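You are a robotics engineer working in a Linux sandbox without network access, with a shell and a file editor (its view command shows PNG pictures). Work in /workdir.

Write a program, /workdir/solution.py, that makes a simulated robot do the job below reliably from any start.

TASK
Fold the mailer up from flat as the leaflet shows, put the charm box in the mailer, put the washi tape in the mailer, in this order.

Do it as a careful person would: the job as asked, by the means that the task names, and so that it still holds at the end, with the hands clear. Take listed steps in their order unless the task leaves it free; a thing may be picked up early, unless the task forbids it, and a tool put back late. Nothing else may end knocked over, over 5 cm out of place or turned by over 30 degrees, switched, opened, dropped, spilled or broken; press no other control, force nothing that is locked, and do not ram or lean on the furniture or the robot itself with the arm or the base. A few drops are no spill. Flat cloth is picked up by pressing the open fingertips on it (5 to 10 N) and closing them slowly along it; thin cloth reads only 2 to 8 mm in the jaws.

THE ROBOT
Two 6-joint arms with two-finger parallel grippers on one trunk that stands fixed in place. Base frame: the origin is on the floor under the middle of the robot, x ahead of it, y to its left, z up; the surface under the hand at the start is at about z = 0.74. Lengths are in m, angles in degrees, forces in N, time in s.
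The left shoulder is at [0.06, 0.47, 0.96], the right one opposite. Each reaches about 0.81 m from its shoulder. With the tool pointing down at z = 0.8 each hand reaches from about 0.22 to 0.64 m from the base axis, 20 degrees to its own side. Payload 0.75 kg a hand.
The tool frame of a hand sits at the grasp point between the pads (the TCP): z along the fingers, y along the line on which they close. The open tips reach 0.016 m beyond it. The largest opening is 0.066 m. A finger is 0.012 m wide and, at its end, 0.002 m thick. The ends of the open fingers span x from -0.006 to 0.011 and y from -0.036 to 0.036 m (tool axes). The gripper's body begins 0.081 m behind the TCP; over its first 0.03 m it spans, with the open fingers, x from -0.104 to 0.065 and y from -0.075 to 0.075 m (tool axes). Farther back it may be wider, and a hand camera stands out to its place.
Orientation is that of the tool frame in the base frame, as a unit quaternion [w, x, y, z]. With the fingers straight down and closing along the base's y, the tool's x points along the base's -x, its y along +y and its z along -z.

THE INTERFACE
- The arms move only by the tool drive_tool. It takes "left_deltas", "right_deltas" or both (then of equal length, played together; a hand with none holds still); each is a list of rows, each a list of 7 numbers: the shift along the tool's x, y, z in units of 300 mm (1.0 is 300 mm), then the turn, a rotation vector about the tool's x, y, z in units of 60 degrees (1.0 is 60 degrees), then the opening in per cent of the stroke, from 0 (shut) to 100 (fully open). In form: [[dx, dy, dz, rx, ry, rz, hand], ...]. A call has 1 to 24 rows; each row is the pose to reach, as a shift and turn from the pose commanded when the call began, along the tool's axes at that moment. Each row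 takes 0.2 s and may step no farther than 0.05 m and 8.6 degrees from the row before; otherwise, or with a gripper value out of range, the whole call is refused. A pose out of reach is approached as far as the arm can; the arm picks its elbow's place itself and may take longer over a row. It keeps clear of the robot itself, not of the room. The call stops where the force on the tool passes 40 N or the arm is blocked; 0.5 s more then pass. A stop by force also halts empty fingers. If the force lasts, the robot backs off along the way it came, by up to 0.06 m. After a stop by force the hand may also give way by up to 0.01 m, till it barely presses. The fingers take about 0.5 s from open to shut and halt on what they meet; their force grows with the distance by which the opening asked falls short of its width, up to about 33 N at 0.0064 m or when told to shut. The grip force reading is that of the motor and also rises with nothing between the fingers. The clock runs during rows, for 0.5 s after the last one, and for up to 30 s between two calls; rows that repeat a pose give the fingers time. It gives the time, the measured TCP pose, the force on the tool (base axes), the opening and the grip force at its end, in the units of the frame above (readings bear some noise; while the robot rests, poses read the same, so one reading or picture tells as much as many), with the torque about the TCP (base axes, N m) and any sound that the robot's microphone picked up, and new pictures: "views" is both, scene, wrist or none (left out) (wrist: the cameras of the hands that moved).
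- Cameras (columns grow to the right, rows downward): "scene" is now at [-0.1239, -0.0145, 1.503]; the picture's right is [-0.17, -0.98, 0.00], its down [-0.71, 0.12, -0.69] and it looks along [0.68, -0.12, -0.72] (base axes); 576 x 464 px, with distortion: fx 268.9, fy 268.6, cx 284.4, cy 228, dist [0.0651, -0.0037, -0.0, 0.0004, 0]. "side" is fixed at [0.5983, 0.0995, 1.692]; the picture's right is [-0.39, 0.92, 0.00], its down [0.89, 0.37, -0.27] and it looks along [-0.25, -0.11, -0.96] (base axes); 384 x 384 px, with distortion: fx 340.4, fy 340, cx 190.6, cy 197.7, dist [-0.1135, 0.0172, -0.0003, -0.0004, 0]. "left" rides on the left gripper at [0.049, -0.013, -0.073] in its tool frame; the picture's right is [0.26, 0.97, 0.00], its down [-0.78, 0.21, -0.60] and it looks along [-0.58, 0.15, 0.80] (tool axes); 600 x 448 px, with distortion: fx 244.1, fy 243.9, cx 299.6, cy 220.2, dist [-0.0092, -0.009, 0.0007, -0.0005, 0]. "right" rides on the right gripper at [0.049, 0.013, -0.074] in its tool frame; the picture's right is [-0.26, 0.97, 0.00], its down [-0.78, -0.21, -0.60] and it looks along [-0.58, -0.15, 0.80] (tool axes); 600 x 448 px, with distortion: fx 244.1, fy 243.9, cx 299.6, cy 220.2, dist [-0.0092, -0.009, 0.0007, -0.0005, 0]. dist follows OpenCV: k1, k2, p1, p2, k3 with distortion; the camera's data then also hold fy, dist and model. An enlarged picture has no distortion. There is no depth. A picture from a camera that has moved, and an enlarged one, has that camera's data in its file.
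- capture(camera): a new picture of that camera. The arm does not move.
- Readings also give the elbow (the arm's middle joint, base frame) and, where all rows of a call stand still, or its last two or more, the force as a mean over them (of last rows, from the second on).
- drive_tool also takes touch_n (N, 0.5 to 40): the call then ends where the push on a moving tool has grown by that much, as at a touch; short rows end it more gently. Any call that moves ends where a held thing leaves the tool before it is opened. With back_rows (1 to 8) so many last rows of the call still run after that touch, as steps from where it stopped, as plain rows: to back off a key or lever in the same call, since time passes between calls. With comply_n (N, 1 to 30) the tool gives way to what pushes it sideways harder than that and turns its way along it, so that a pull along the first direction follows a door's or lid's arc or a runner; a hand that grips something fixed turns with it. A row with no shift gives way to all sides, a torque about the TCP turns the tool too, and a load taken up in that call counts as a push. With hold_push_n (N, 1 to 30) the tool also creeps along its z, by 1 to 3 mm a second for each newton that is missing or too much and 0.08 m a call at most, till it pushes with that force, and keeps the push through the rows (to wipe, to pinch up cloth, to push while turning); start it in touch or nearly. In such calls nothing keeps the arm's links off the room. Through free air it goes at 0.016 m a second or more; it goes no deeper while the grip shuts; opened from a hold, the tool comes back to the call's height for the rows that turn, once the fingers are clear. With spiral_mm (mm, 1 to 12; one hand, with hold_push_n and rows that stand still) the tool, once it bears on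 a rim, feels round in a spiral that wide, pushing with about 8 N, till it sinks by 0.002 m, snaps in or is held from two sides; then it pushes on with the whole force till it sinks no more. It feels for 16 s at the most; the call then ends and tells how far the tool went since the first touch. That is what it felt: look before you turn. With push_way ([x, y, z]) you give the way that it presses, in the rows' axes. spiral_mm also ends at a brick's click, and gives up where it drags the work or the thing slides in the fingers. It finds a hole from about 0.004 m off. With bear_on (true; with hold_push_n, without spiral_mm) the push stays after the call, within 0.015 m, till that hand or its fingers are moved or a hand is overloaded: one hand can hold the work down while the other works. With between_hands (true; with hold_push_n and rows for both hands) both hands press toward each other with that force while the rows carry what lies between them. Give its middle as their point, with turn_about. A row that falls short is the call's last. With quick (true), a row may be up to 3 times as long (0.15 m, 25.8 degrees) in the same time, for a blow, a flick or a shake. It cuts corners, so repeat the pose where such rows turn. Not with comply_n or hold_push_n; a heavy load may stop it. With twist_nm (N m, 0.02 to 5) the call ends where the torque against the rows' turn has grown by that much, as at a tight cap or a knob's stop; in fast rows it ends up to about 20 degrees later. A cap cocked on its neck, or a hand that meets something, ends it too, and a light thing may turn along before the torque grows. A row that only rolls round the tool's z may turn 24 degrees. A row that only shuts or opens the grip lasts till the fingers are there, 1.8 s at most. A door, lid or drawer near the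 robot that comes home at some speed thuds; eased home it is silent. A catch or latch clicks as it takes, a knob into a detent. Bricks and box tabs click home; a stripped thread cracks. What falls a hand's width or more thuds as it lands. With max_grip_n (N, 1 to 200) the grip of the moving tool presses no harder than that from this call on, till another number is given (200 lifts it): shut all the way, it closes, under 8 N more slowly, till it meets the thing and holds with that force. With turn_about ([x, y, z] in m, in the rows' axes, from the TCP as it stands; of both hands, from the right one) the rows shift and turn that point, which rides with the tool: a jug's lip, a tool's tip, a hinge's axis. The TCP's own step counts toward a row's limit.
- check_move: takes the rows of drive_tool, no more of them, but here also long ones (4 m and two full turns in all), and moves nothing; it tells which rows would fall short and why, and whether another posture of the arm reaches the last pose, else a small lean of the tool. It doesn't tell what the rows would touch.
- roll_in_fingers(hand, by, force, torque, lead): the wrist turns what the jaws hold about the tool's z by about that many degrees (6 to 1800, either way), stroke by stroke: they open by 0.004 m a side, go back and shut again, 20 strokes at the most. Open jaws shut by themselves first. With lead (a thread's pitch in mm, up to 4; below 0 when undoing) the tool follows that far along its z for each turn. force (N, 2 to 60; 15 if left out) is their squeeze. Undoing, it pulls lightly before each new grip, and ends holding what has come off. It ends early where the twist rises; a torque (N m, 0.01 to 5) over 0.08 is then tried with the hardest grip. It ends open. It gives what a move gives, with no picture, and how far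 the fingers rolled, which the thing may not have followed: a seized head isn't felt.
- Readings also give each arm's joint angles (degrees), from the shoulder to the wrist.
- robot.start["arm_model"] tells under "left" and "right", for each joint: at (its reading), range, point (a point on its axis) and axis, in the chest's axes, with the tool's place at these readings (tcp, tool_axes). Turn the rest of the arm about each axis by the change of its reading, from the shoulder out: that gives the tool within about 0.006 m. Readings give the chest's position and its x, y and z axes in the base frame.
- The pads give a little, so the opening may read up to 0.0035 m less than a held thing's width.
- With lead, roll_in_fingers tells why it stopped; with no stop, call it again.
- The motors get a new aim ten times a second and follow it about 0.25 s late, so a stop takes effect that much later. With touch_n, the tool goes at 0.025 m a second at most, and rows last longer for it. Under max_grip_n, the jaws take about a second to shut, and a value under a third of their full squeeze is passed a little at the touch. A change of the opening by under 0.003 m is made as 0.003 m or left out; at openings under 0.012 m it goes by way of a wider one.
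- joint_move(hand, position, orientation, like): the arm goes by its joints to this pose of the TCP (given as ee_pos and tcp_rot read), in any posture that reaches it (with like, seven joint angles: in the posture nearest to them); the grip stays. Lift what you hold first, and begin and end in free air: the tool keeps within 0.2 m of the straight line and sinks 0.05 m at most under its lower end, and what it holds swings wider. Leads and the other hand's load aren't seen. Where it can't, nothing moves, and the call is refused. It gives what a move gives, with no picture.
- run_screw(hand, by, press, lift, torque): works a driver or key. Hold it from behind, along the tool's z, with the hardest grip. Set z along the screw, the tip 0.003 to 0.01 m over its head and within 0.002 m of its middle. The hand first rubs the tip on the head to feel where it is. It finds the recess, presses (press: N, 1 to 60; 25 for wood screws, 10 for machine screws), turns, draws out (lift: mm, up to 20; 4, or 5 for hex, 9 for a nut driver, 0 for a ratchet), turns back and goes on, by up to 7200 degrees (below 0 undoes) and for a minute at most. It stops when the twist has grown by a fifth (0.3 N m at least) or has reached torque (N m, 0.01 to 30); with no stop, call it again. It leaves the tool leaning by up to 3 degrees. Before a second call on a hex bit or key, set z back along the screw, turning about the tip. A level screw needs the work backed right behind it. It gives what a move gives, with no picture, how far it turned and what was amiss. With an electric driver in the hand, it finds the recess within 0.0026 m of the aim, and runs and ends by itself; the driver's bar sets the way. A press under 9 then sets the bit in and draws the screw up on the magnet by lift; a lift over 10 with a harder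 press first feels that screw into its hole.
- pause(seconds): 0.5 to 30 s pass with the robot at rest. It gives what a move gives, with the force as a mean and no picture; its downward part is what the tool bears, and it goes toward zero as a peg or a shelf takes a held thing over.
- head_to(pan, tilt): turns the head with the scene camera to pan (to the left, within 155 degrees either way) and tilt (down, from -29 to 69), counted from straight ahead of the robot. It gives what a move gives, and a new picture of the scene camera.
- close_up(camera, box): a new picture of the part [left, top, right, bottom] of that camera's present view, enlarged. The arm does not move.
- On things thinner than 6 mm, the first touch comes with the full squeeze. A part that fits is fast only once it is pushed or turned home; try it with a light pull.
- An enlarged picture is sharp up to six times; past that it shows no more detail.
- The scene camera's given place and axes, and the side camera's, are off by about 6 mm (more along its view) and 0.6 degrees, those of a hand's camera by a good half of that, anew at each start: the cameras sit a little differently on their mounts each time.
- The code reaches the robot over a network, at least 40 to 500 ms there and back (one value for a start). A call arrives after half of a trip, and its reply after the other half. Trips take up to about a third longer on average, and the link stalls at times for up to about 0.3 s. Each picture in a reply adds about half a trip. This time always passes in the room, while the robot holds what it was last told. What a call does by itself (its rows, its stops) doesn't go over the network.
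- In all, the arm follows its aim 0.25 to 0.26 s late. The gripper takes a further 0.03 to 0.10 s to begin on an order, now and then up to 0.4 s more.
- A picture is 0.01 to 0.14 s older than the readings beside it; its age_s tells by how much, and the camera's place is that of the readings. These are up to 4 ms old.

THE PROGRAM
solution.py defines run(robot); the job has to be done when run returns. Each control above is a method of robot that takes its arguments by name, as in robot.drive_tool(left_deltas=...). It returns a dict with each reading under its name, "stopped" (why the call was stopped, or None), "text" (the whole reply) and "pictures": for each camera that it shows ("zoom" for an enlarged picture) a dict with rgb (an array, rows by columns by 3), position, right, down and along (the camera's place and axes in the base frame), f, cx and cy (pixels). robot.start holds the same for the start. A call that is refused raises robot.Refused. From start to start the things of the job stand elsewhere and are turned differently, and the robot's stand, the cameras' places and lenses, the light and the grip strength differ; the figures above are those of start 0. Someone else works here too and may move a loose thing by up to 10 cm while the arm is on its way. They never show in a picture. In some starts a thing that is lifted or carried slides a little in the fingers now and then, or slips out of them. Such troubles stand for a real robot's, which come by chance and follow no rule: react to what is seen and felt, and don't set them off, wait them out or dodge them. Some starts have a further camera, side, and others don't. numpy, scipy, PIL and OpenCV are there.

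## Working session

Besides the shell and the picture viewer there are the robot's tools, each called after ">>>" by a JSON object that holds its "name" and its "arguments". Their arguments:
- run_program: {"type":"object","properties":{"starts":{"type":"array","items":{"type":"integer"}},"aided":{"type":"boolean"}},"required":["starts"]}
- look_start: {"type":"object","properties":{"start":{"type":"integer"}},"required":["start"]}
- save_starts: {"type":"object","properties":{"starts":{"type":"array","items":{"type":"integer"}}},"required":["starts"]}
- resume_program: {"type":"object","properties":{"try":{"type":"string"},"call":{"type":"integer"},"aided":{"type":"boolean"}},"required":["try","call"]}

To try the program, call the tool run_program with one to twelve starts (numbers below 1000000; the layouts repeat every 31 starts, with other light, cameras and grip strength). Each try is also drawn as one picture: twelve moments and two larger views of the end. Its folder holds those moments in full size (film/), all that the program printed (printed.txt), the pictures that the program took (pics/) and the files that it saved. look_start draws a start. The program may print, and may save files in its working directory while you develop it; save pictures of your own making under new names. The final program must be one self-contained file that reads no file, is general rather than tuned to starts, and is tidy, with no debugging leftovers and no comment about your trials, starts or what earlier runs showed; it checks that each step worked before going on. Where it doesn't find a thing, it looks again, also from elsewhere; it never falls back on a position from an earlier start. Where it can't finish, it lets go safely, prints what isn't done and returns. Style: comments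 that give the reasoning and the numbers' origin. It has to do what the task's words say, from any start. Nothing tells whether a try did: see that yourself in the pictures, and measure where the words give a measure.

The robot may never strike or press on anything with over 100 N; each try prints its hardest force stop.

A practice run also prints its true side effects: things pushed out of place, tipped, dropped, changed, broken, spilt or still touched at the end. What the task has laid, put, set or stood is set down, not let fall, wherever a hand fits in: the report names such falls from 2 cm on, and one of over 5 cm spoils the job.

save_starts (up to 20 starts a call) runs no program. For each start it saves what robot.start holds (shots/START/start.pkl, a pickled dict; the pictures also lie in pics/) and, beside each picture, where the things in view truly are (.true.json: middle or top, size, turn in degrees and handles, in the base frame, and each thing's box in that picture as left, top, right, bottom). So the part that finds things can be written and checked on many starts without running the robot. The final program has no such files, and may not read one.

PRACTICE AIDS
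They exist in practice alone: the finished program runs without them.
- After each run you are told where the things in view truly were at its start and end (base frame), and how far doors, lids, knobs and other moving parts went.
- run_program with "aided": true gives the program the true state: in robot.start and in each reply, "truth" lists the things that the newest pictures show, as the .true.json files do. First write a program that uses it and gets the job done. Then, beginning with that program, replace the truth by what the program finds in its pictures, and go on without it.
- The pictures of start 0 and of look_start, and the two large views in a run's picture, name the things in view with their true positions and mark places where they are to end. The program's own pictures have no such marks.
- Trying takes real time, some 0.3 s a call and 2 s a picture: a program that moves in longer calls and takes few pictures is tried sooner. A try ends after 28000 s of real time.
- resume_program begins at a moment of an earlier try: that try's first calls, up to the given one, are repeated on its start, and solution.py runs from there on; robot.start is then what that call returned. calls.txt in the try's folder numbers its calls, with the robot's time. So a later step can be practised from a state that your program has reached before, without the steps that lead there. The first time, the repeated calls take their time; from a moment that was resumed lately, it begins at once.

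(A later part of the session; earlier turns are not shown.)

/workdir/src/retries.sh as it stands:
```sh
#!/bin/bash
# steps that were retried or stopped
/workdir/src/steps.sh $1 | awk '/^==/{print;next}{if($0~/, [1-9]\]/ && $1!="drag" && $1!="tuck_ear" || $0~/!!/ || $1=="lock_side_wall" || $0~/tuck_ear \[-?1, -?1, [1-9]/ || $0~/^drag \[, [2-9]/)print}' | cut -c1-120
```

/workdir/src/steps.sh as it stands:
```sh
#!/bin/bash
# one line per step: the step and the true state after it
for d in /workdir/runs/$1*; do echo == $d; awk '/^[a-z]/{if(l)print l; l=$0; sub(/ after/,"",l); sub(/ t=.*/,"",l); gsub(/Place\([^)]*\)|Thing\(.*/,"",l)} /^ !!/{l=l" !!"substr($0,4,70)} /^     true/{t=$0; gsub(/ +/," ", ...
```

>>> {"name": "run_program", "arguments": {"starts": [2803,3114,3427,3739], "aided": true}}

```text
start 2803: the program ran to its end; ended at 683 s after 299 calls; force stops 0; side effects: none; picture: runs/075_start2803/film.png
truly, at the start (base frame, m): mailer middle [0.424, -0.043, 0.741], turned 68.0 degrees; charm box middle [0.568, 0.291, 0.753], turned -97.0 degrees; mailer inside top [0.42, -0.042, 0.743], turned 68.0 degrees; washi tape middle [0.574, -0.233, 0.75], turned -2.0 degrees; mailer left back ear middle [0.283, -0.131, 0.741], turned to 0.0 degrees (shut 90.0, open 0.0); mailer left outer wall middle [0.371, -0.173, 0.741], turned to 0.0 degrees (shut 90.0, open 0.0); mailer left wall top middle [0.358, -0.205, 0.741], turned to 0.0 degrees (shut 90.0, open 0.0); mailer left inner wall middle [0.345, -0.237, 0.741], turned to 0.0 degrees (shut 90.0, open 0.0); mailer right back ear middle [0.386, 0.118, 0.741], turned to 0.0 degrees (shut 90.0, open 0.0); mailer back wall middle [0.333, -0.006, 0.741], turned to 0.0 degrees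 (shut 90.0, open 0.0); mailer left front ear middle [0.462, -0.205, 0.741], turned to 0.0 degrees (shut 90.0, open 0.0); mailer front wall middle [0.515, -0.081, 0.741], turned to 0.0 degrees (shut 90.0, open 0.0); mailer right outer wall middle [0.477, 0.086, 0.741], turned to 0.0 degrees (shut 90.0, open 0.0); mailer right wall top middle [0.49, 0.118, 0.741], turned to 0.0 degrees (shut 90.0, open 0.0); mailer right inner wall middle [0.503, 0.15, 0.741], turned to 0.0 degrees (shut 90.0, open 0.0); mailer right front ear middle [0.565, 0.045, 0.741], turned to 0.0 degrees (shut 90.0, open 0.0)
truly, at the end (base frame, m): mailer middle [0.47, 0.007, 0.741], turned 82.0 degrees; charm box middle [0.475, 0.036, 0.756], turned -99.0 degrees; mailer inside top [0.466, 0.008, 0.743], turned 82.0 degrees; washi tape middle [0.461, -0.03, 0.753], turned 38.0 degrees; mailer right wall top middle [0.486, 0.112, 0.805], turned to 80.3 degrees (shut 90.0, open 0.0); mailer left wall top middle [0.455, -0.097, 0.805], turned to 80.3 degrees (shut 90.0, open 0.0); mailer right back ear middle [0.449, 0.117, 0.772], turned to 89.6 degrees (shut 90.0, open 0.0); mailer right outer wall middle [0.486, 0.115, 0.773], turned to 89.6 degrees (shut 90.0, open 0.0); mailer right inner wall middle [0.485, 0.108, 0.775], turned to 98.9 degrees (shut 90.0, open 0.0); mailer left outer wall middle [0.455, -0.1, 0.773], turned to 89.6 degrees (shut 90.0, open 0.0); mailer left back ear middle [0.419, -0.091, 0.772], turned to 89.6 degrees (shut 90.0, open 0.0); mailer left inner wall middle [0.456, -0.093, 0.775], turned to 99.0 degrees (shut 90.0, open 0.0); mailer left front ear middle [0.492, -0.102, 0.772], turned to 89.6 degrees (shut 90.0, open 0.0); mailer right front ear middle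 [0.522, 0.106, 0.772], turned to 89.6 degrees (shut 90.0, open 0.0); sequin pot middle [0.58, -0.33, 0.759], turned -90.0 degrees; mailer back wall middle [0.405, 0.017, 0.773], turned to 90.2 degrees (shut 90.0, open 0.0)
truly, parts that move: mailer left back ear turns from 90 (shut) to 0 (open) degrees: 0 at the start, -77.3 to 172 on the way, 89.6 at the end; mailer left outer wall turns from 90 (shut) to 0 (open) degrees: 0 at the start, -0.1 to 90.4 on the way, 89.6 at the end; mailer left wall top turns from 90 (shut) to 0 (open) degrees: 0 at the start, 0 to 99.2 on the way, 80.3 at the end; mailer left inner wall turns from 90 (shut) to 0 (open) degrees: 0 at the start, -0.1 to 108.9 on the way, 99 at the end; mailer right back ear turns from 90 (shut) to 0 (open) degrees: 0 at the start, -77.3 to 172 on the way, 89.6 at the end; mailer back wall turns from 90 (shut) to 0 (open) degrees: 0 at the start, -0.1 to 161 on the way, 90.2 at the end; mailer left front ear turns from 90 (shut) to 0 (open) degrees: 0 at the start, -76.3 to 172 on the way, 89.6 at the end; mailer front wall turns from 90 (shut) to 0 (open) degrees: 0 at the start, 0 to 160.8 on the way, 89.3 at the end
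The mailer is folded, and the charm box and the washi tape are in it.

start 3114: the program ran to its end; ended at 790 s after 335 calls; force stops 2, the hardest at 40 N; side effects: none; picture: runs/075_start3114/film.png
truly, at the start (base frame, m): mailer middle [0.472, -0.123, 0.741], turned -85.0 degrees; charm box middle [0.513, 0.286, 0.753], turned 176.0 degrees; mailer inside top [0.476, -0.122, 0.743], turned -85.0 degrees; washi tape middle [0.453, -0.456, 0.75], turned -133.0 degrees; mailer right front ear middle [0.386, -0.265, 0.741], turned to 0.0 degrees (shut 90.0, open 0.0); mailer left front ear middle [0.365, 0.004, 0.741], turned to 0.0 degrees (shut 90.0, open 0.0); mailer front wall middle [0.374, -0.131, 0.741], turned to 0.0 degrees (shut 90.0, open 0.0); mailer right outer wall middle [0.483, -0.262, 0.741], turned to 0.0 degrees (shut 90.0, open 0.0); mailer left wall top middle [0.458, 0.052, 0.741], turned to 0.0 degrees (shut 90.0, open 0.0); mailer left inner wall middle [0.455, 0.086, 0.741], turned to 0.0 degrees (shut 90.0, open 0.0); mailer right wall top middle [0.486, -0.297, 0.741], turned to 0.0 degrees (shut 90.0, open 0.0); mailer left outer wall middle [0.461, 0.017, 0.741], turned to 0.0 degrees (shut 90.0, open 0.0); mailer right inner wall middle [0.488, -0.331, 0.741], turned to 0.0 degrees (shut 90.0, open 0.0); mailer right back ear middle [0.579, -0.249, 0.741], turned to 0.0 degrees (shut 90.0, open 0.0); mailer left back ear middle [0.557, 0.019, 0.741], turned to 0.0 degrees (shut 90.0, open 0.0); mailer back wall middle [0.57, -0.115, 0.741], turned to 0.0 degrees (shut 90.0, open 0.0)
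truly, at the end (base frame, m): mailer middle [0.464, 0.002, 0.741], turned -97.0 degrees; charm box middle [0.469, 0.036, 0.756], turned 174.0 degrees; mailer inside top [0.468, 0.002, 0.743], turned -97.0 degrees; washi tape middle [0.46, -0.039, 0.753], turned -82.0 degrees; mailer left wall top middle [0.477, 0.107, 0.805], turned to 80.1 degrees (shut 90.0, open 0.0); mailer right wall top middle [0.451, -0.102, 0.805], turned to 80.6 degrees (shut 90.0, open 0.0); mailer left front ear middle [0.441, 0.111, 0.772], turned to 89.6 degrees (shut 90.0, open 0.0); mailer left outer wall middle [0.477, 0.11, 0.773], turned to 89.6 degrees (shut 90.0, open 0.0); mailer right outer wall middle [0.45, -0.105, 0.773], turned to 89.6 degrees (shut 90.0, open 0.0); mailer left inner wall middle [0.476, 0.103, 0.775], turned to 99.1 degrees (shut 90.0, open 0.0); mailer right inner wall middle [0.451, -0.098, 0.775], turned to 98.7 degrees (shut 90.0, open 0.0); mailer right back ear middle [0.487, -0.106, 0.772], turned to 89.6 degrees (shut 90.0, open 0.0); mailer left back ear middle [0.514, 0.102, 0.772], turned to 89.6 degrees (shut 90.0, open 0.0); mailer front wall middle [0.398, 0.011, 0.773], turned to 90.3 degrees (shut 90.0, open 0.0); mailer back wall middle [0.53, -0.006, 0.773], turned to 89.2 degrees (shut 90.0, open 0.0); sequin pot middle [0.58, -0.48, 0.759], turned -90.0 degrees
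truly, parts that move: mailer right front ear turns from 90 (shut) to 0 (open) degrees: 0 at the start, -78.9 to 172 on the way, 89.6 at the end; mailer left front ear turns from 90 (shut) to 0 (open) degrees: 0 at the start, -78.8 to 172 on the way, 89.6 at the end; mailer front wall turns from 90 (shut) to 0 (open) degrees: 0 at the start, -0.1 to 161.7 on the way, 90.3 at the end; mailer right outer wall turns from 90 (shut) to 0 (open) degrees: 0 at the start, -0.1 to 90.4 on the way, 89.6 at the end; mailer left wall top turns from 90 (shut) to 0 (open) degrees: 0 at the start, -0.2 to 98.5 on the way, 80.1 at the end; mailer left inner wall turns from 90 (shut) to 0 (open) degrees: 0 at the start, -0.1 to 109.2 on the way, 99.1 at the end; mailer right wall top turns from 90 (shut) to 0 (open) degrees: 0 at the start, 0 to 99.3 on the way, 80.6 at the end; mailer left outer wall turns from 90 (shut) to 0 (open) degrees: 0 at the start, -1.1 to 90.2 on the way, 89.6 at the end
fold_wall: stopped in row 7 (right hand): the force on the tool passed its limit at 40 N (the readings are from after the stop); the commanded pose is now the measured one
fold_wall: stopped in row 6 (right hand): the force on the tool passed its limit at 40 N (the readings are from after the stop); the commanded pose is now the measured one
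carry: the washi tape is not between the fingers
The mailer is folded, and the charm box and the washi tape are in it.

start 3427: the program ran to its end; ended at 664 s after 282 calls; force stops 0; side effects: none; picture: runs/075_start3427/film.png
truly, at the start (base frame, m): mailer middle [0.413, -0.034, 0.741], turned 123.0 degrees; charm box middle [0.518, 0.447, 0.753], turned 13.0 degrees; mailer inside top [0.409, -0.036, 0.743], turned 123.0 degrees; washi tape middle [0.303, -0.252, 0.75], turned -127.0 degrees; mailer right front ear middle [0.421, 0.132, 0.741], turned to 0.0 degrees (shut 90.0, open 0.0); mailer right wall top middle [0.318, 0.113, 0.741], turned to 0.0 degrees (shut 90.0, open 0.0); mailer right inner wall middle [0.3, 0.142, 0.741], turned to 0.0 degrees (shut 90.0, open 0.0); mailer right outer wall middle [0.337, 0.083, 0.741], turned to 0.0 degrees (shut 90.0, open 0.0); mailer right back ear middle [0.258, 0.027, 0.741], turned to 0.0 degrees (shut 90.0, open 0.0); mailer front wall middle [0.495, 0.019, 0.741], turned to 0.0 degrees (shut 90.0, open 0.0); mailer back wall middle [0.33, -0.087, 0.741], turned to 0.0 degrees (shut 90.0, open 0.0); mailer left back ear middle [0.404, -0.2, 0.741], turned to 0.0 degrees (shut 90.0, open 0.0); mailer left outer wall middle [0.489, -0.152, 0.741], turned to 0.0 degrees (shut 90.0, open 0.0); mailer left wall top middle [0.507, -0.181, 0.741], turned to 0.0 degrees (shut 90.0, open 0.0); mailer left front ear middle [0.567, -0.095, 0.741], turned to 0.0 degrees (shut 90.0, open 0.0); mailer left inner wall middle [0.526, -0.21, 0.741], turned to 0.0 degrees (shut 90.0, open 0.0)
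truly, at the end (base frame, m): mailer middle [0.465, 0.0, 0.741], turned 83.0 degrees; charm box middle [0.47, 0.028, 0.756], turned 83.0 degrees; mailer inside top [0.461, 0.0, 0.743], turned 83.0 degrees; washi tape middle [0.461, -0.037, 0.753], turned -78.0 degrees; mailer left wall top middle [0.453, -0.105, 0.805], turned to 80.3 degrees (shut 90.0, open 0.0); mailer right wall top middle [0.478, 0.104, 0.805], turned to 80.2 degrees (shut 90.0, open 0.0); mailer left outer wall middle [0.452, -0.108, 0.773], turned to 89.6 degrees (shut 90.0, open 0.0); mailer left back ear middle [0.416, -0.1, 0.772], turned to 89.6 degrees (shut 90.0, open 0.0); mailer left inner wall middle [0.453, -0.101, 0.775], turned to 99.0 degrees (shut 90.0, open 0.0); mailer right back ear middle [0.442, 0.108, 0.772], turned to 89.6 degrees (shut 90.0, open 0.0); sequin pot middle [0.53, -0.28, 0.759], turned -90.0 degrees; mailer left front ear middle [0.489, -0.109, 0.772], turned to 89.6 degrees (shut 90.0, open 0.0); mailer right outer wall middle [0.478, 0.107, 0.773], turned to 89.6 degrees (shut 90.0, open 0.0); mailer right inner wall middle [0.477, 0.1, 0.775], turned to 99.1 degrees (shut 90.0, open 0.0); mailer right front ear middle [0.514, 0.1, 0.772], turned to 89.6 degrees (shut 90.0, open 0.0); mailer back wall middle [0.399, 0.007, 0.773], turned to 90.4 degrees (shut 90.0, open 0.0)
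truly, parts that move: mailer right front ear turns from 90 (shut) to 0 (open) degrees: 0 at the start, -76.5 to 172 on the way, 89.6 at the end; mailer right wall top turns from 90 (shut) to 0 (open) degrees: 0 at the start, 0 to 98.9 on the way, 80.2 at the end; mailer right inner wall turns from 90 (shut) to 0 (open) degrees: 0 at the start, -0.1 to 109.6 on the way, 99.1 at the end; mailer right outer wall turns from 90 (shut) to 0 (open) degrees: 0 at the start, -1.9 to 90.3 on the way, 89.6 at the end; mailer right back ear turns from 90 (shut) to 0 (open) degrees: 0 at the start, -76.9 to 172 on the way, 89.6 at the end; mailer front wall turns from 90 (shut) to 0 (open) degrees: 0 at the start, 0 to 160.8 on the way, 89.2 at the end; mailer back wall turns from 90 (shut) to 0 (open) degrees: 0 at the start, -0.1 to 160.9 on the way, 90.4 at the end; mailer left back ear turns from 90 (shut) to 0 (open) degrees: 0 at the start, -76.9 to 172 on the way, 89.6 at the end
The mailer is folded, and the charm box and the washi tape are in it.

start 3739: the program ran to its end; ended at 625 s after 295 calls; force stops 0; side effects: none; picture: runs/075_start3739/film.png
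truly, at the start (base frame, m): mailer middle [0.494, 0.045, 0.741], turned -109.0 degrees; charm box middle [0.569, 0.351, 0.753], turned -127.0 degrees; mailer inside top [0.498, 0.043, 0.743], turned -109.0 degrees; washi tape middle [0.508, -0.32, 0.75], turned 159.0 degrees; mailer right front ear middle [0.359, -0.052, 0.741], turned to 0.0 degrees (shut 90.0, open 0.0); mailer right inner wall middle [0.427, -0.154, 0.741], turned to 0.0 degrees (shut 90.0, open 0.0); mailer right wall top middle [0.438, -0.121, 0.741], turned to 0.0 degrees (shut 90.0, open 0.0); mailer right outer wall middle [0.449, -0.088, 0.741], turned to 0.0 degrees (shut 90.0, open 0.0); mailer front wall middle [0.401, 0.076, 0.741], turned to 0.0 degrees (shut 90.0, open 0.0); mailer right back ear middle [0.542, -0.114, 0.741], turned to 0.0 degrees (shut 90.0, open 0.0); mailer back wall middle [0.587, 0.013, 0.741], turned to 0.0 degrees (shut 90.0, open 0.0); sequin pot middle [0.63, -0.28, 0.759], turned -90.0 degrees; mailer left front ear middle [0.445, 0.203, 0.741], turned to 0.0 degrees (shut 90.0, open 0.0)
truly, at the end (base frame, m): mailer middle [0.463, -0.003, 0.741], turned -98.0 degrees; charm box middle [0.467, 0.025, 0.756], turned -98.0 degrees; mailer inside top [0.467, -0.003, 0.743], turned -98.0 degrees; washi tape middle [0.458, -0.04, 0.753], turned -160.0 degrees; mailer right wall top middle [0.448, -0.107, 0.805], turned to 80.3 degrees (shut 90.0, open 0.0); mailer left wall top middle [0.478, 0.101, 0.805], turned to 80.5 degrees (shut 90.0, open 0.0); mailer right outer wall middle [0.448, -0.11, 0.773], turned to 89.6 degrees (shut 90.0, open 0.0); mailer left front ear middle [0.442, 0.106, 0.772], turned to 89.6 degrees (shut 90.0, open 0.0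); mailer right front ear middle [0.412, -0.102, 0.772], turned to 89.6 degrees (shut 90.0, open 0.0); mailer right inner wall middle [0.449, -0.103, 0.775], turned to 98.9 degrees (shut 90.0, open 0.0); mailer right back ear middle [0.485, -0.112, 0.772], turned to 89.6 degrees (shut 90.0, open 0.0); mailer left outer wall middle [0.478, 0.105, 0.773], turned to 89.6 degrees (shut 90.0, open 0.0); mailer left inner wall middle [0.477, 0.098, 0.775], turned to 98.8 degrees (shut 90.0, open 0.0); mailer left back ear middle [0.515, 0.096, 0.772], turned to 89.6 degrees (shut 90.0, open 0.0); mailer front wall middle [0.397, 0.007, 0.773], turned to 90.2 degrees (shut 90.0, open 0.0); sequin pot middle [0.63, -0.28, 0.759], turned -90.0 degrees
truly, parts that move: mailer right front ear turns from 90 (shut) to 0 (open) degrees: 0 at the start, -77.5 to 172 on the way, 89.6 at the end; mailer right inner wall turns from 90 (shut) to 0 (open) degrees: 0 at the start, 0 to 110.8 on the way, 98.9 at the end; mailer right wall top turns from 90 (shut) to 0 (open) degrees: 0 at the start, 0 to 99.4 on the way, 80.3 at the end; mailer right outer wall turns from 90 (shut) to 0 (open) degrees: 0 at the start, -0.1 to 90.4 on the way, 89.6 at the end; mailer front wall turns from 90 (shut) to 0 (open) degrees: 0 at the start, -0.1 to 161.1 on the way, 90.2 at the end; mailer right back ear turns from 90 (shut) to 0 (open) degrees: 0 at the start, -77.2 to 172 on the way, 89.6 at the end; mailer back wall turns from 90 (shut) to 0 (open) degrees: 0 at the start, 0 to 161 on the way, 89.2 at the end; mailer left front ear turns from 90 (shut) to 0 (open) degrees: 0 at the start, -77.5 to 172 on the way, 89.6 at the end
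The mailer is folded, and the charm box and the washi tape are in it.
```

```bash
cd /workdir/src; ./retries.sh 075; ./steps.sh 075 | grep ^fold_wall | cut -c1-70
```

```text
== /workdir/runs/075_start2803
== /workdir/runs/075_start3114
fold_wall [-1, 1] #171 -> 87 92 | -36 -36 -40 -40 | 0 0 0 0
carry [ !! carry: Moved the washi tape is not between the fingers
== /workdir/runs/075_start3427
== /workdir/runs/075_start3739
fold_wall [1, 0] #90 -> 90 nan | -38 -38 0 1 | -0 0 1 1
fold_wall [-1, 0] #148 -> nan 89 | -38 -38 -39 -39 | 0 1 1 0
fold_wall [1, 0] #91 -> 88 0 | -36 -36 0 1 | 0 0 1 0
fold_wall [-1, 0] #149 -> 87 85 | -36 -36 -33 -32 | 0 1 0 0
fold_wall [-1, 1] #171 -> 87 92 | -36 -36 -40 -40 | 0 0 0 0
fold_wall [1, 0] #66 -> 90 nan | -39 -39 0 1 | 0 0 1 0
fold_wall [-1, 0] #122 -> nan 89 | -38 -38 -39 -39 | 0 0 0 0
fold_wall [1, 0] #76 -> 89 nan | -38 -38 0 1 | 0 0 1 0
fold_wall [-1, 0] #135 -> 88 89 | -38 -38 -39 -39 | 0 0 0 0
```

```bash
cd /workdir/src; cat mk.sh; ./mk.sh a_core.py b_see.py c_model.py d_things.py e_eyes.py f_fold.py g_pack.py h_job.py; wc /workdir/solution.py; awk 'length>120' /workdir/solution.py | wc -l; grep -n -i -E "open\(|pickle|truth|debug|\.save|imwrite" /workdir/solution.py
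```

```text
#!/bin/bash
cd /workdir/src; cat "$@" > /workdir/solution.py; python3 -m py_compile /workdir/solution.py
 1574 10273 81230 /workdir/solution.py
0
```

```bash
sed -n 1,520p /workdir/solution.py
```

```text
"""Fold a roll-end mailer up from its flat blank, then put the charm box and the washi tape in it.

The arms are soft and their joint readings are degrees off, so the program first calibrates
arms and cameras on the flat blank. It then follows the leaflet: long walls up, ears in, side
walls up and rolled over the ears till their tabs click into the floor. One hand holds the
floor down while the other folds. Before and after every fold a model of the mailer is fitted
to a picture; a fold that has not taken is made again.

Lengths are in m, forces in N. Joint angles are in radians, all other angles in degrees.
"""
import re
from collections import Counter
from contextlib import suppress
from dataclasses import astuple, dataclass, replace
from functools import partial

import cv2
import numpy as np
from scipy.optimize import least_squares
from scipy.spatial import cKDTree

X, Y, Z = np.eye(3)
DEG = np.pi / 180
TABLE = 0.74            # height of the table top
TIP = 0.016             # the fingertips lie this far beyond the TCP
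STROKE = 0.066          # widest opening
HOVER = 0.1             # fingertips at this height pass over standing walls
LEFT, RIGHT = 1, -1     # hands and ends of the mailer, by the sign of their y
BACK, FRONT = 1, -1     # long walls, by the sign of their x
HAND_NAME = {LEFT: "left", RIGHT: "right"}


class Blocked(Exception):
    """A move was stopped or fell short."""


class Moved(Exception):
    """A thing is no longer where it was seen."""


class GiveUp(Exception):
    """The job cannot be finished."""


# ---------------------------------------------------------------- geometry

def turn(vector):
    """Rotation matrix of a rotation vector (radians)."""
    return cv2.Rodrigues(np.asarray(vector, float))[0]


def turn_of(matrix):
    """Rotation vector of a rotation matrix."""
    return cv2.Rodrigues(np.ascontiguousarray(matrix))[0].ravel()


def from_quaternion(quaternion):
    w, v = quaternion[0], np.array(quaternion[1:], float)
    return turn(v * 2 * np.arctan2(np.linalg.norm(v), w) / max(np.linalg.norm(v), 1e-12))


def polar(angle):
    return np.array([np.cos(angle * DEG), np.sin(angle * DEG)])


def length(vector):
    return float(np.linalg.norm(vector))


@dataclass
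class Place:
    """A frame on the table top: z counts from the table, yaw from the base's x."""
    x: float = 0.0
    y: float = 0.0
    yaw: float = 0.0

    @property
    def point(self):
        return np.array([self.x, self.y])

    @property
    def axes(self):
        return turn(self.yaw * DEG * Z)

    def to_base(self, points):
        return np.asarray(points, float) @ self.axes.T + [self.x, self.y, TABLE]

    def from_base(self, points):
        return (np.asarray(points, float) - [self.x, self.y, TABLE]) @ self.axes

    def changed(self, name, by):
        return replace(self, **{name: getattr(self, name) + by})

    def towards(self, other, part):
        return Place(*(a + (b - a) * part for a, b in zip(astuple(self), astuple(other))))

    def distance(self, other, radius=0.12):
        """How far a point at that radius can lie apart in the two frames."""
        return length(self.point - other.point) + radius * abs(self.yaw - other.yaw) * DEG


DOWN = np.diag([-1.0, 1.0, -1.0])       # fingers straight down, closing along y


def jaws_along(hand, lean, pitch=0.0):
    """Tool axes with the jaws along y. The tips lean towards the middle and pitch towards +x."""
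    return turn(-hand * lean * DEG * X) @ turn(-pitch * DEG * Y) @ DOWN


def jaws_across(hand, lean, pitch=0.0):
    """As jaws_along, but the jaws close along x, and the camera is on the outer side."""
    return turn(-pitch * DEG * Y) @ turn(-hand * lean * DEG * X) @ turn(-hand * 90 * DEG * Z) @ DOWN


# ---------------------------------------------------------------- arms

# Links and joint ranges as robot.start["arm_model"] gives them; its third joint is fixed.
UPPER_ARM, FOREARM, WRIST_TO_TCP = np.array([0.06, 0.0, 0.3]), 0.3, 0.1997
JOINT_LOW = DEG * np.array([-175, -104, 13, -175, -105, -175])
JOINT_HIGH = DEG * np.array([175, 70, 178, 175, 126, 175])
# How the joints follow their aim, fitted to commanded and measured poses: the sag per N m of
# the arm's weight, the lag from friction, and the stiffness (N m per radian) against a push.
SAG = DEG * np.array([0, 0.14, 0.16, 0.6, 0.5, 0])
FRICTION = DEG * np.array([0.22, 0.75, 0.52, 0.25, 0.2, 0.35])
STIFFNESS = np.array([100, 220, 200, 15, 35, 12.0])


@dataclass
class Aim:
    """A waypoint for one hand, in the frame of the move."""
    tip: tuple                  # where the working fingertip is to be
    axes: np.ndarray            # tool axes
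    gap: float = 0.0            # opening
    finger: int = 0             # the working finger, by the sign of its tool y; 0: between the tips
    push: tuple = (0, 0, 0)     # force that the fingertip is to exert there
    squeeze: bool = False       # shut the jaws on something as thick as gap
    swing: bool = False         # go by the joints, which keeps big turns clear of the wrist's limits


def lever(finger, gap):
    """The working fingertip in tool axes."""
    return np.array([0, finger * gap / 2, TIP])


class Arm:
    """Kinematics of one arm, and the difference between what is asked, read and true."""

    def __init__(self, hand, reply):
        self.hand, self.name = hand, HAND_NAME[hand]
        self.shoulder = np.array([0.06, 0.47 * hand, 0.96])
        self.offset = np.zeros(6)       # true joint angles less their readings
        self.mount = np.zeros(6)        # true place of the hand's camera less the given one
        self.read(reply)
        self.settle()

    def chain(self, q):
        """TCP, tool axes, and a point on and the direction of each joint's axis."""
        up = -self.hand * Z
        a = turn(q[0] * up)
        b = a @ turn(q[1] * Y)
        c = b @ turn(q[2] * Y)
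        d = c @ turn(q[3] * up)
        e = d @ turn(q[4] * Y)
        tool = e @ turn(q[5] * up)
        elbow = self.shoulder + b @ UPPER_ARM
        wrist = elbow + c[:, 2] * FOREARM
        points = np.array([self.shoulder, self.shoulder, elbow, wrist, wrist, wrist])
        axes = np.array([up, b @ Y, c @ Y, d @ up, e @ Y, tool @ up])
        return wrist + tool[:, 2] * WRIST_TO_TCP, tool, points, axes

    def forward(self, q):
        return self.chain(q)[:2]

    def inverse(self, tcp, tool, near=None):
        """Joint angles with the elbow up, and the wrist bent forwards or else as in near."""
        reach = tcp - WRIST_TO_TCP * tool[:, 2] - self.shoulder
        upper, kink = length(UPPER_ARM), np.arctan2(UPPER_ARM[0], UPPER_ARM[2])
        bend = np.arccos(np.clip((reach @ reach - upper ** 2 - FOREARM ** 2) / (2 * upper * FOREARM), -1, 1))
        tilt = np.arctan2(length(reach[:2]), reach[2]) - np.arctan2(
            FOREARM * np.sin(bend), upper + FOREARM * np.cos(bend))
        heading = np.arctan2(reach[1], reach[0])
        w = (turn(heading * Z) @ turn((tilt + bend) * Y)).T @ tool
        q = np.array([-self.hand * heading, tilt - kink, bend + kink,
                      -self.hand * np.arctan2(w[1, 2], w[0, 2]), np.arccos(np.clip(w[2, 2], -1, 1)),
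                      -self.hand * np.arctan2(w[2, 1], -w[2, 0])])
        if near is None:
            return q
        flipped = q * [1, 1, 1, 1, -1, 1] + [0, 0, 0, np.pi, 0, np.pi]
        changes = [(option - near + np.pi) % (2 * np.pi) - np.pi for option in (q, flipped)]
        return near + min(changes, key=lambda change: np.abs(change).sum())

    def leeway(self, tip, tool):
        """By how many degrees the joints stay inside their ranges with the fingertips there."""
        q = self.inverse(tip - TIP * tool[:, 2], tool)
        # Near its straight position the wrist would have to whirl round, so it stays bent by 15 degrees.
        return min(*(q - JOINT_LOW), *(JOINT_HIGH - q), q[4] - 15 * DEG) / DEG

    def sag(self, q):
        """How far the arm's own weight (three point masses, kg) bends each joint."""
        _, tool, points, axes = self.chain(q)
        shoulder, elbow, wrist = points[1:4]
        torque = np.zeros(6)
        for mass, centre, n in ((0.8, (shoulder + elbow) / 2, 2), (0.9, (elbow + wrist) / 2, 3),
                                (0.9, wrist + 0.07 * tool[:, 2], 6)):
            torque[:n] += (np.cross(centre - points[:n], -9.81 * mass * Z) * axes[:n]).sum(1)
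        return SAG * torque

    def read(self, reply):
        coarse = DEG * np.delete(reply[self.name + "_joint angles"], 2)
        # The pose is given with more digits than the joint angles.
        self.reading = self.inverse(np.array(reply[self.name + "_ee_pos"], float),
                                    from_quaternion(reply[self.name + "_tcp_rot"]), coarse)
        self.opening = reply[self.name + "_finger_gap"]
        self.grip_force = reply[self.name + "_gripper_force"]

    def settle(self):
        """Take the arm's present posture for its aim, as the robot does after a stop."""
        self.q = self.reading + self.offset
        self.command = self.forward(self.reading - self.sag(self.q))
        self.lag = np.zeros(6)
        self.push = np.zeros(3)
        self.gap = self.asked_gap = float(np.clip(self.opening, 0, STROKE))

    def anchor(self):
        """Rows count from the commanded pose, which no reading gives: infer it from where the free arm rests."""
        miss = self.reading + self.offset - self.q
        # Only a part of it is taken, as the friction adds a millimetre of chance.
        self.command = self.forward(self.inverse(*self.command, self.q) + 0.6 * miss)

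    def fingertip(self, finger=0):
        """Where the fingertip truly is."""
        tcp, tool = self.forward(self.reading + self.offset)
        return tcp + tool @ lever(finger, self.opening)

    def command_for(self, q, push, tip):
        """The pose to ask for so that the joints truly come to q while the tip pushes."""
        self.lag = np.clip(self.lag + (q - self.q) / (0.15 * DEG), -1, 1)
        self.q = q
        tcp, tool, points, axes = self.chain(q)
        torque = np.cross(axes, tcp + tool @ tip - points) @ push
        asked = q - self.offset - self.sag(q) + FRICTION * self.lag + torque / STIFFNESS
        return self.forward(np.clip(asked, JOINT_LOW + 0.002, JOINT_HIGH - 0.002))

    def leg(self, aim, place, step):
        """The way to an aim: the number of rows it needs, and a function that makes a row."""
        q0, push0, gap0 = self.q, self.push, self.gap
        tcp0, tool0 = self.forward(q0)
        tip0, tip1 = tcp0 + tool0 @ lever(aim.finger, gap0), place.to_base(aim.tip)
        tool1, push1 = place.axes @ aim.axes, place.axes @ np.array(aim.push, float)
        q1 = self.inverse(tip1 - tool1 @ lever(aim.finger, aim.gap), tool1)
        twist = turn_of(tool0.T @ tool1)
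        # A row makes at most 6 degrees, 4 N or 12 mm of opening, so that the arm keeps up.
        rows = max(length(tip1 - tip0) / step, length(twist) / (6 * DEG), length(push1 - push0) / 4,
                   abs(aim.gap - gap0) / 0.012, np.abs(q1 - q0).max() / (7 * DEG) * aim.swing)

        def row(part):
            self.gap = gap0 + (aim.gap - gap0) * part
            self.push = push0 + (push1 - push0) * part
            tip = lever(aim.finger, self.gap)
            if aim.swing:
                tcp, tool = self.forward(q0 + (q1 - q0) * part)
                tcp = tcp + Z * max(0, min(tip0[2], tip1[2]) - (tcp + tool @ tip)[2])   # no dip on the way
            else:
                tool = tool0 @ turn(twist * part)
                tcp = tip0 + (tip1 - tip0) * part - tool @ tip
            # Openings under 12 mm go by way of wider ones, so none is asked for on the way.
            self.asked_gap = 0.0 if aim.squeeze else max(self.gap, min(aim.gap, 0.012)) * (aim.gap > 0)
            return (*self.command_for(self.inverse(tcp, tool, self.q), self.push, tip), self.asked_gap)

        return rows, row


class Rig:
    """Both arms: turns lists of waypoints into drive_tool calls."""

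    def __init__(self, robot):
        self.robot = robot
        self.arms = {hand: Arm(hand, robot.start) for hand in (LEFT, RIGHT)}
        self.clicks = 0         # heard so far

    def note(self, reply):
        for arm in self.arms.values():
            if arm.name + "_ee_pos" in reply:
                arm.read(reply)
        self.clicks += str(reply.get("heard", "")).count("click")
        return reply

    def move(self, place, paths, step=0.025, wait=0, carrying=False, **options):
        """Take each hand through its waypoints, in step with the other; wait adds rows at rest."""
        rows = {hand: [] for hand in paths}
        for i in range(max(map(len, paths.values()))):
            legs = {hand: self.arms[hand].leg(path[min(i, len(path) - 1)], place, step)
                    for hand, path in paths.items()}
            count = max(1, int(np.ceil(max(need for need, _ in legs.values()) - 1e-6)))
            for hand, (_, row) in legs.items():
                rows[hand] += [row(k / count) for k in range(1, count + 1)]
        return self.play({hand: part + part[-1:] * wait for hand, part in rows.items()}, carrying, options)

    def within_limits(self, rows):
        """Add rows where a step would pass the interface's 0.05 m or 8.6 degrees."""
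        last = {hand: self.arms[hand].command for hand in rows}
        result = {hand: [] for hand in rows}
        for row in zip(*rows.values()):
            steps = {hand: (tcp - last[hand][0], turn_of(last[hand][1].T @ tool), gap)
                     for hand, (tcp, tool, gap) in zip(rows, row)}
            count = int(np.ceil(max(max(length(shift) / 0.048, length(twist) / (8.3 * DEG), 1)
                                    for shift, twist, _ in steps.values())))
            for hand, (shift, twist, gap) in steps.items():
                tcp, tool = last[hand]
                result[hand] += [(tcp + shift * k / count, tool @ turn(twist * k / count), gap)
                                 for k in range(1, count + 1)]
                last[hand] = result[hand][-1][:2]
        return result

    def play(self, rows, carrying, options):
        """Send the rows, 24 to a call. Pictures, if asked for, come with the last call."""
        views = options.pop("views", "none")
        resumed = 0
        while True:
            rows = self.within_limits(rows)
            count = len(next(iter(rows.values())))
            deltas = {}
            for hand, part in rows.items():
                arm = self.arms[hand]
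                tcp0, tool0 = arm.command
                deltas[arm.name + "_deltas"] = [
                    np.r_[tool0.T @ (tcp - tcp0) / 0.3, turn_of(tool0.T @ tool) / (60 * DEG),
                          np.clip(100 * gap / STROKE, 0, 100)].tolist() for tcp, tool, gap in part[:24]]
                arm.command = part[:24][-1][:2]
            reply = self.note(self.robot.drive_tool(**deltas, **options, views=views if count <= 24 else "none"))
            stop = reply["stopped"] or ""
            if "held thing" in stop and not carrying and resumed < 6:
                # Card that swings out from between the fingers counts as a lost load: go on from there.
                resumed += 1
                done = int(re.search(r"row (\d+)", stop).group(1)) - 1
                rows = {hand: rows[hand][done:] if hand in rows else [(*arm.command, arm.asked_gap)] * (count - done)
                        for hand, arm in self.arms.items()}
                for arm in self.arms.values():
                    arm.command = arm.forward(arm.reading - arm.sag(arm.q))
            elif stop or "out of reach" in reply["text"]:
                for hand in self.arms if stop else rows:
                    self.arms[hand].settle()
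                raise Blocked(stop or "a pose was out of reach")
            elif count > 24:
                rows = {hand: part[24:] for hand, part in rows.items()}
            else:
                for arm in map(self.arms.get, rows):
                    if arm.fingertip()[2] > TABLE + 0.8 * HOVER:
                        arm.anchor()
                return reply


# ---------------------------------------------------------------- pictures

class View:
    """A picture without distortion, and where its camera truly was."""

    def __init__(self, picture, error, arm=None):
        self.lens = np.array([[picture["f"], 0, picture["cx"]],
                              [0, picture.get("fy", picture["f"]), picture["cy"]], [0, 0, 1.0]])
        rgb = np.ascontiguousarray(picture["rgb"], np.uint8)
        if picture.get("dist") is not None:
            rgb = cv2.undistort(rgb, self.lens, np.array(picture["dist"], float))
        self.rgb = cv2.GaussianBlur(rgb.astype(np.float32), (0, 0), 0.7)
        self.size = np.array(rgb.shape[1::-1])
        red, green, blue = self.rgb.transpose(2, 0, 1)
        self.brightness = (red + green + blue) / 3
        # In any light this is about 0.4 on the card, 0 on the robot and -0.15 on the table.
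        self.teal = (green + blue - 2 * red) / (3 * self.brightness + 20)
        self.arm, self.reading = arm, arm and arm.reading
        tcp, tool = arm.forward(arm.reading) if arm else (np.zeros(3), np.eye(3))
        self.given_origin = tool.T @ (np.array(picture["position"], float) - tcp)
        self.given_axes = tool.T @ np.column_stack([picture["right"], picture["down"], picture["along"]])
        self.locate(error)

    def locate(self, error):
        """Place the camera, given the shift and turn by which it sits off on its mount."""
        self.tcp, self.tool = self.arm.forward(self.reading + self.arm.offset) if self.arm else (0, np.eye(3))
        self.origin = self.tcp + self.tool @ (self.given_origin + error[:3])
        self.axes = self.tool @ turn(error[3:]) @ self.given_axes

    def project(self, points):
        seen = (np.asarray(points) - self.origin) @ self.axes @ self.lens.T
        return seen[..., :2] / np.maximum(seen[..., 2:], 1e-3)

    def on_level(self, pixels, height):
        """The points that these pixels show at that height over the table, and their depths."""
        rays = np.c_[pixels, np.ones(len(pixels))] @ np.linalg.inv(self.lens).T @ self.axes.T
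        depth = (TABLE + height - self.origin[2]) / np.minimum(rays[:, 2], -0.02)
        return self.origin + rays * depth[:, None], depth

    def robot_mask(self):
        """The robot: a fifth as bright as the table, colourless, and broader than a card's edge."""
        dark = (self.brightness < 0.45 * np.percentile(self.brightness, 85)) & (self.teal < 0.15)
        return without_slivers(dark, 5)

    def tint(self):
        """How much bluer and how much greener than the bare table each pixel is (log ratios to red)."""
        logs = np.log(cv2.GaussianBlur(self.rgb, (0, 0), 1) + 4)
        tint = logs[..., [2, 1]] - logs[..., :1]
        rows, columns = np.nonzero((self.teal < 0.05) & ~grow(self.robot_mask(), 3))
        x, y, _ = self.on_level(np.c_[columns, rows], 0)[0].T
        on_table = (np.abs(x - 0.48) < 0.2) & (np.abs(y) < 0.55)
        if on_table.sum() > 1000:
            rows, columns = rows[on_table], columns[on_table]
        return (tint - np.median(tint[rows, columns], axis=0)).transpose(2, 0, 1)

    def card_border(self, place, count):
        """Points, finer than a pixel, where the flat blank ends other than behind the robot."""
        _, labels = cv2.connectedComponents((self.teal > 0.25).astype(np.uint8))
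        rows, columns = np.nonzero(labels)
        at = np.abs(place.from_base(self.on_level(np.c_[columns, rows], CARD)[0]))
        # Patches that lie mostly beside the blank are the leaflet's drawings.
        on_blank = np.bincount(labels[rows, columns], np.where((at[:, 0] < 0.135) & (at[:, 1] < 0.25), 1, -2), 1) > 0
        usable = grow(on_blank[labels], 3) & ~grow(self.robot_mask(), 4)
        level = self.teal - 0.08        # a pixel that is half card and half table
        points = []
        for dx, dy in ((1, 0), (0, 1)):
            here, there = level[:-1, :-1], level[dy:level.shape[0] - 1 + dy, dx:level.shape[1] - 1 + dx]
            row, column = np.nonzero((here * there < 0) & usable[:-1, :-1])
            part = here[row, column] / (here[row, column] - there[row, column])
            points.append(np.c_[column + dx * part, row + dy * part])
        points = np.vstack(points)
        return points[np.linspace(0, len(points) - 1, min(count, len(points))).astype(int)]


def grow(mask, pixels):
    return cv2.dilate(mask.astype(np.uint8), np.ones((2 * pixels + 1,) * 2)) > 0


def without_slivers(mask, pixels):
    return cv2.morphologyEx(mask.astype(np.uint8), cv2.MORPH_OPEN, np.ones((pixels, pixels))) > 0


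def fine_pixels(pixels):
    """Pixel positions in sixteenths, as OpenCV draws them with shift=4."""
    return np.round(16 * np.clip(pixels, -1e5, 1e5)).astype(np.int32)


# ---------------------------------------------------------------- the blank

# Measured in enlarged pictures. The mailer's frame sits in the middle of its floor, with x
# towards the back wall and y towards the left end.
CARD = 0.003            # thickness
WALL_CREASE = 0.0665    # x of the creases of the long walls
WALL_HEIGHT = 0.0625
EAR_CREASE = 0.1048     # y of the creases of the ears
EAR_LENGTH = 0.0627
SIDE_CREASE = 0.1083    # y of the creases of the side walls
OUTER, RIM, INNER = 0.063, 0.0067, 0.0612   # the three panels of a side wall, from the floor out
# A quarter of the flat blank's outline, and one of the floor's slots.
QUARTER = np.array([(0.129, 0), (0.129, 0.1058), (0.127, 0.1075), (0.1248, 0.1422), (0.1113, 0.1675), (0.073, 0.1675),
                    (0.0697, 0.1645), (0.0694, 0.107), (0.0682, 0.107), (0.068, 0.1727), (0.064, 0.1727),
                    (0.061, 0.2392), (0, 0.2392)])
SLOT = np.array([(0.021, 0.1002), (0.021, 0.1043), (0.049, 0.1043), (0.049, 0.1002), (0.021, 0.1002)])
OUTLINE = cKDTree(np.vstack([np.linspace(a, b, 2 + int(length(b - a) / 0.0003))
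                             for line in (QUARTER, SLOT) for a, b in zip(line, line[1:])]))
# The corner of an open finger that the hand's camera sees against the background (tool axes).
FINGER_CORNER = np.array([0.007, 0.0328, TIP])


def outline_misfit(view, border, place, scale=1.0):
    """How many pixels each border point lies off the outline of the flat blank."""
    points, depth = view.on_level(border, CARD)
    return OUTLINE.query(scale * np.abs(place.from_base(points)[:, :2]))[0] / depth * view.lens[0, 0]


def teal_patch(view):
    """Middle and turn of the biggest teal patch, taken to lie flat; None where there is none."""
    count, labels, stats, _ = cv2.connectedComponentsWithStats((view.teal > 0.15).astype(np.uint8))
    if count < 2:
        return None
    rows, columns = np.nonzero(labels == 1 + np.argmax(stats[1:, cv2.CC_STAT_AREA]))
    points, depth = view.on_level(np.c_[columns, rows], CARD)
    area = depth ** 3       # of a pixel on the table, up to a factor
    spread = np.cov(points[:, :2].T, aweights=area)
    return Place(*np.average(points[:, :2], axis=0, weights=area),
                 np.arctan2(-2 * spread[0, 1], spread[1, 1] - spread[0, 0]) / 2 / DEG)


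def find_blank(view):
    """Place of the flat blank, or None where the teal patch has not its outline."""
    guess = teal_patch(view)
    if guess is None:
        return None
    border = view.card_border(guess, 600)

    def misfit(x):      # the scale is free, as a camera not yet calibrated may be off along its view
        return outline_misfit(view, border, Place(*x[:3]), x[3])

    x = [guess.x, guess.y, guess.yaw, 1]
    for pixels in (6, 2):
        x = least_squares(misfit, x, loss="cauchy", f_scale=pixels, x_scale=[0.01, 0.01, 3, 0.02]).x
    return Place(*x[:3]) if np.mean(misfit(x) < 3) > 0.35 and abs(x[3] - 1) < 0.08 else None


def finger_corners(views):
    """The pixels of the two finger corners: only the fingers are dark in every picture of a hand."""
    view = views[0]
    brightest = np.max([v.brightness for v in views], axis=0)
    rows, columns = np.nonzero(brightest < 0.5 * np.percentile(brightest, 75))
    dark = np.c_[columns, rows]
    corners = []
    for finger in (-1, 1):
        corner = FINGER_CORNER * [1, finger, 1]
        tip, root = view.project(view.tcp + np.array([corner, corner + [0, 0.017 * finger, -0.026]]) @ view.tool.T)
        near = dark[np.linalg.norm(dark - tip, axis=1) < 40]
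        corners.append(near[np.argmax(near @ (tip - root))] if len(near) else tip)
    return np.array(corners, float)


def calibrate(hand_views, scene_view, place):
    """Fit joint offsets, camera mounts and the blank's place to pictures of the flat blank.

    Sets the arms' values. Returns the scene camera's error, the place, and for each picture
    the share of its border that lies on the outline.
    """
    arms = [views[0].arm for views in hand_views]
    corners = [finger_corners(views) for views in hand_views]
    every = [view for views in hand_views for view in views] + [scene_view]
```

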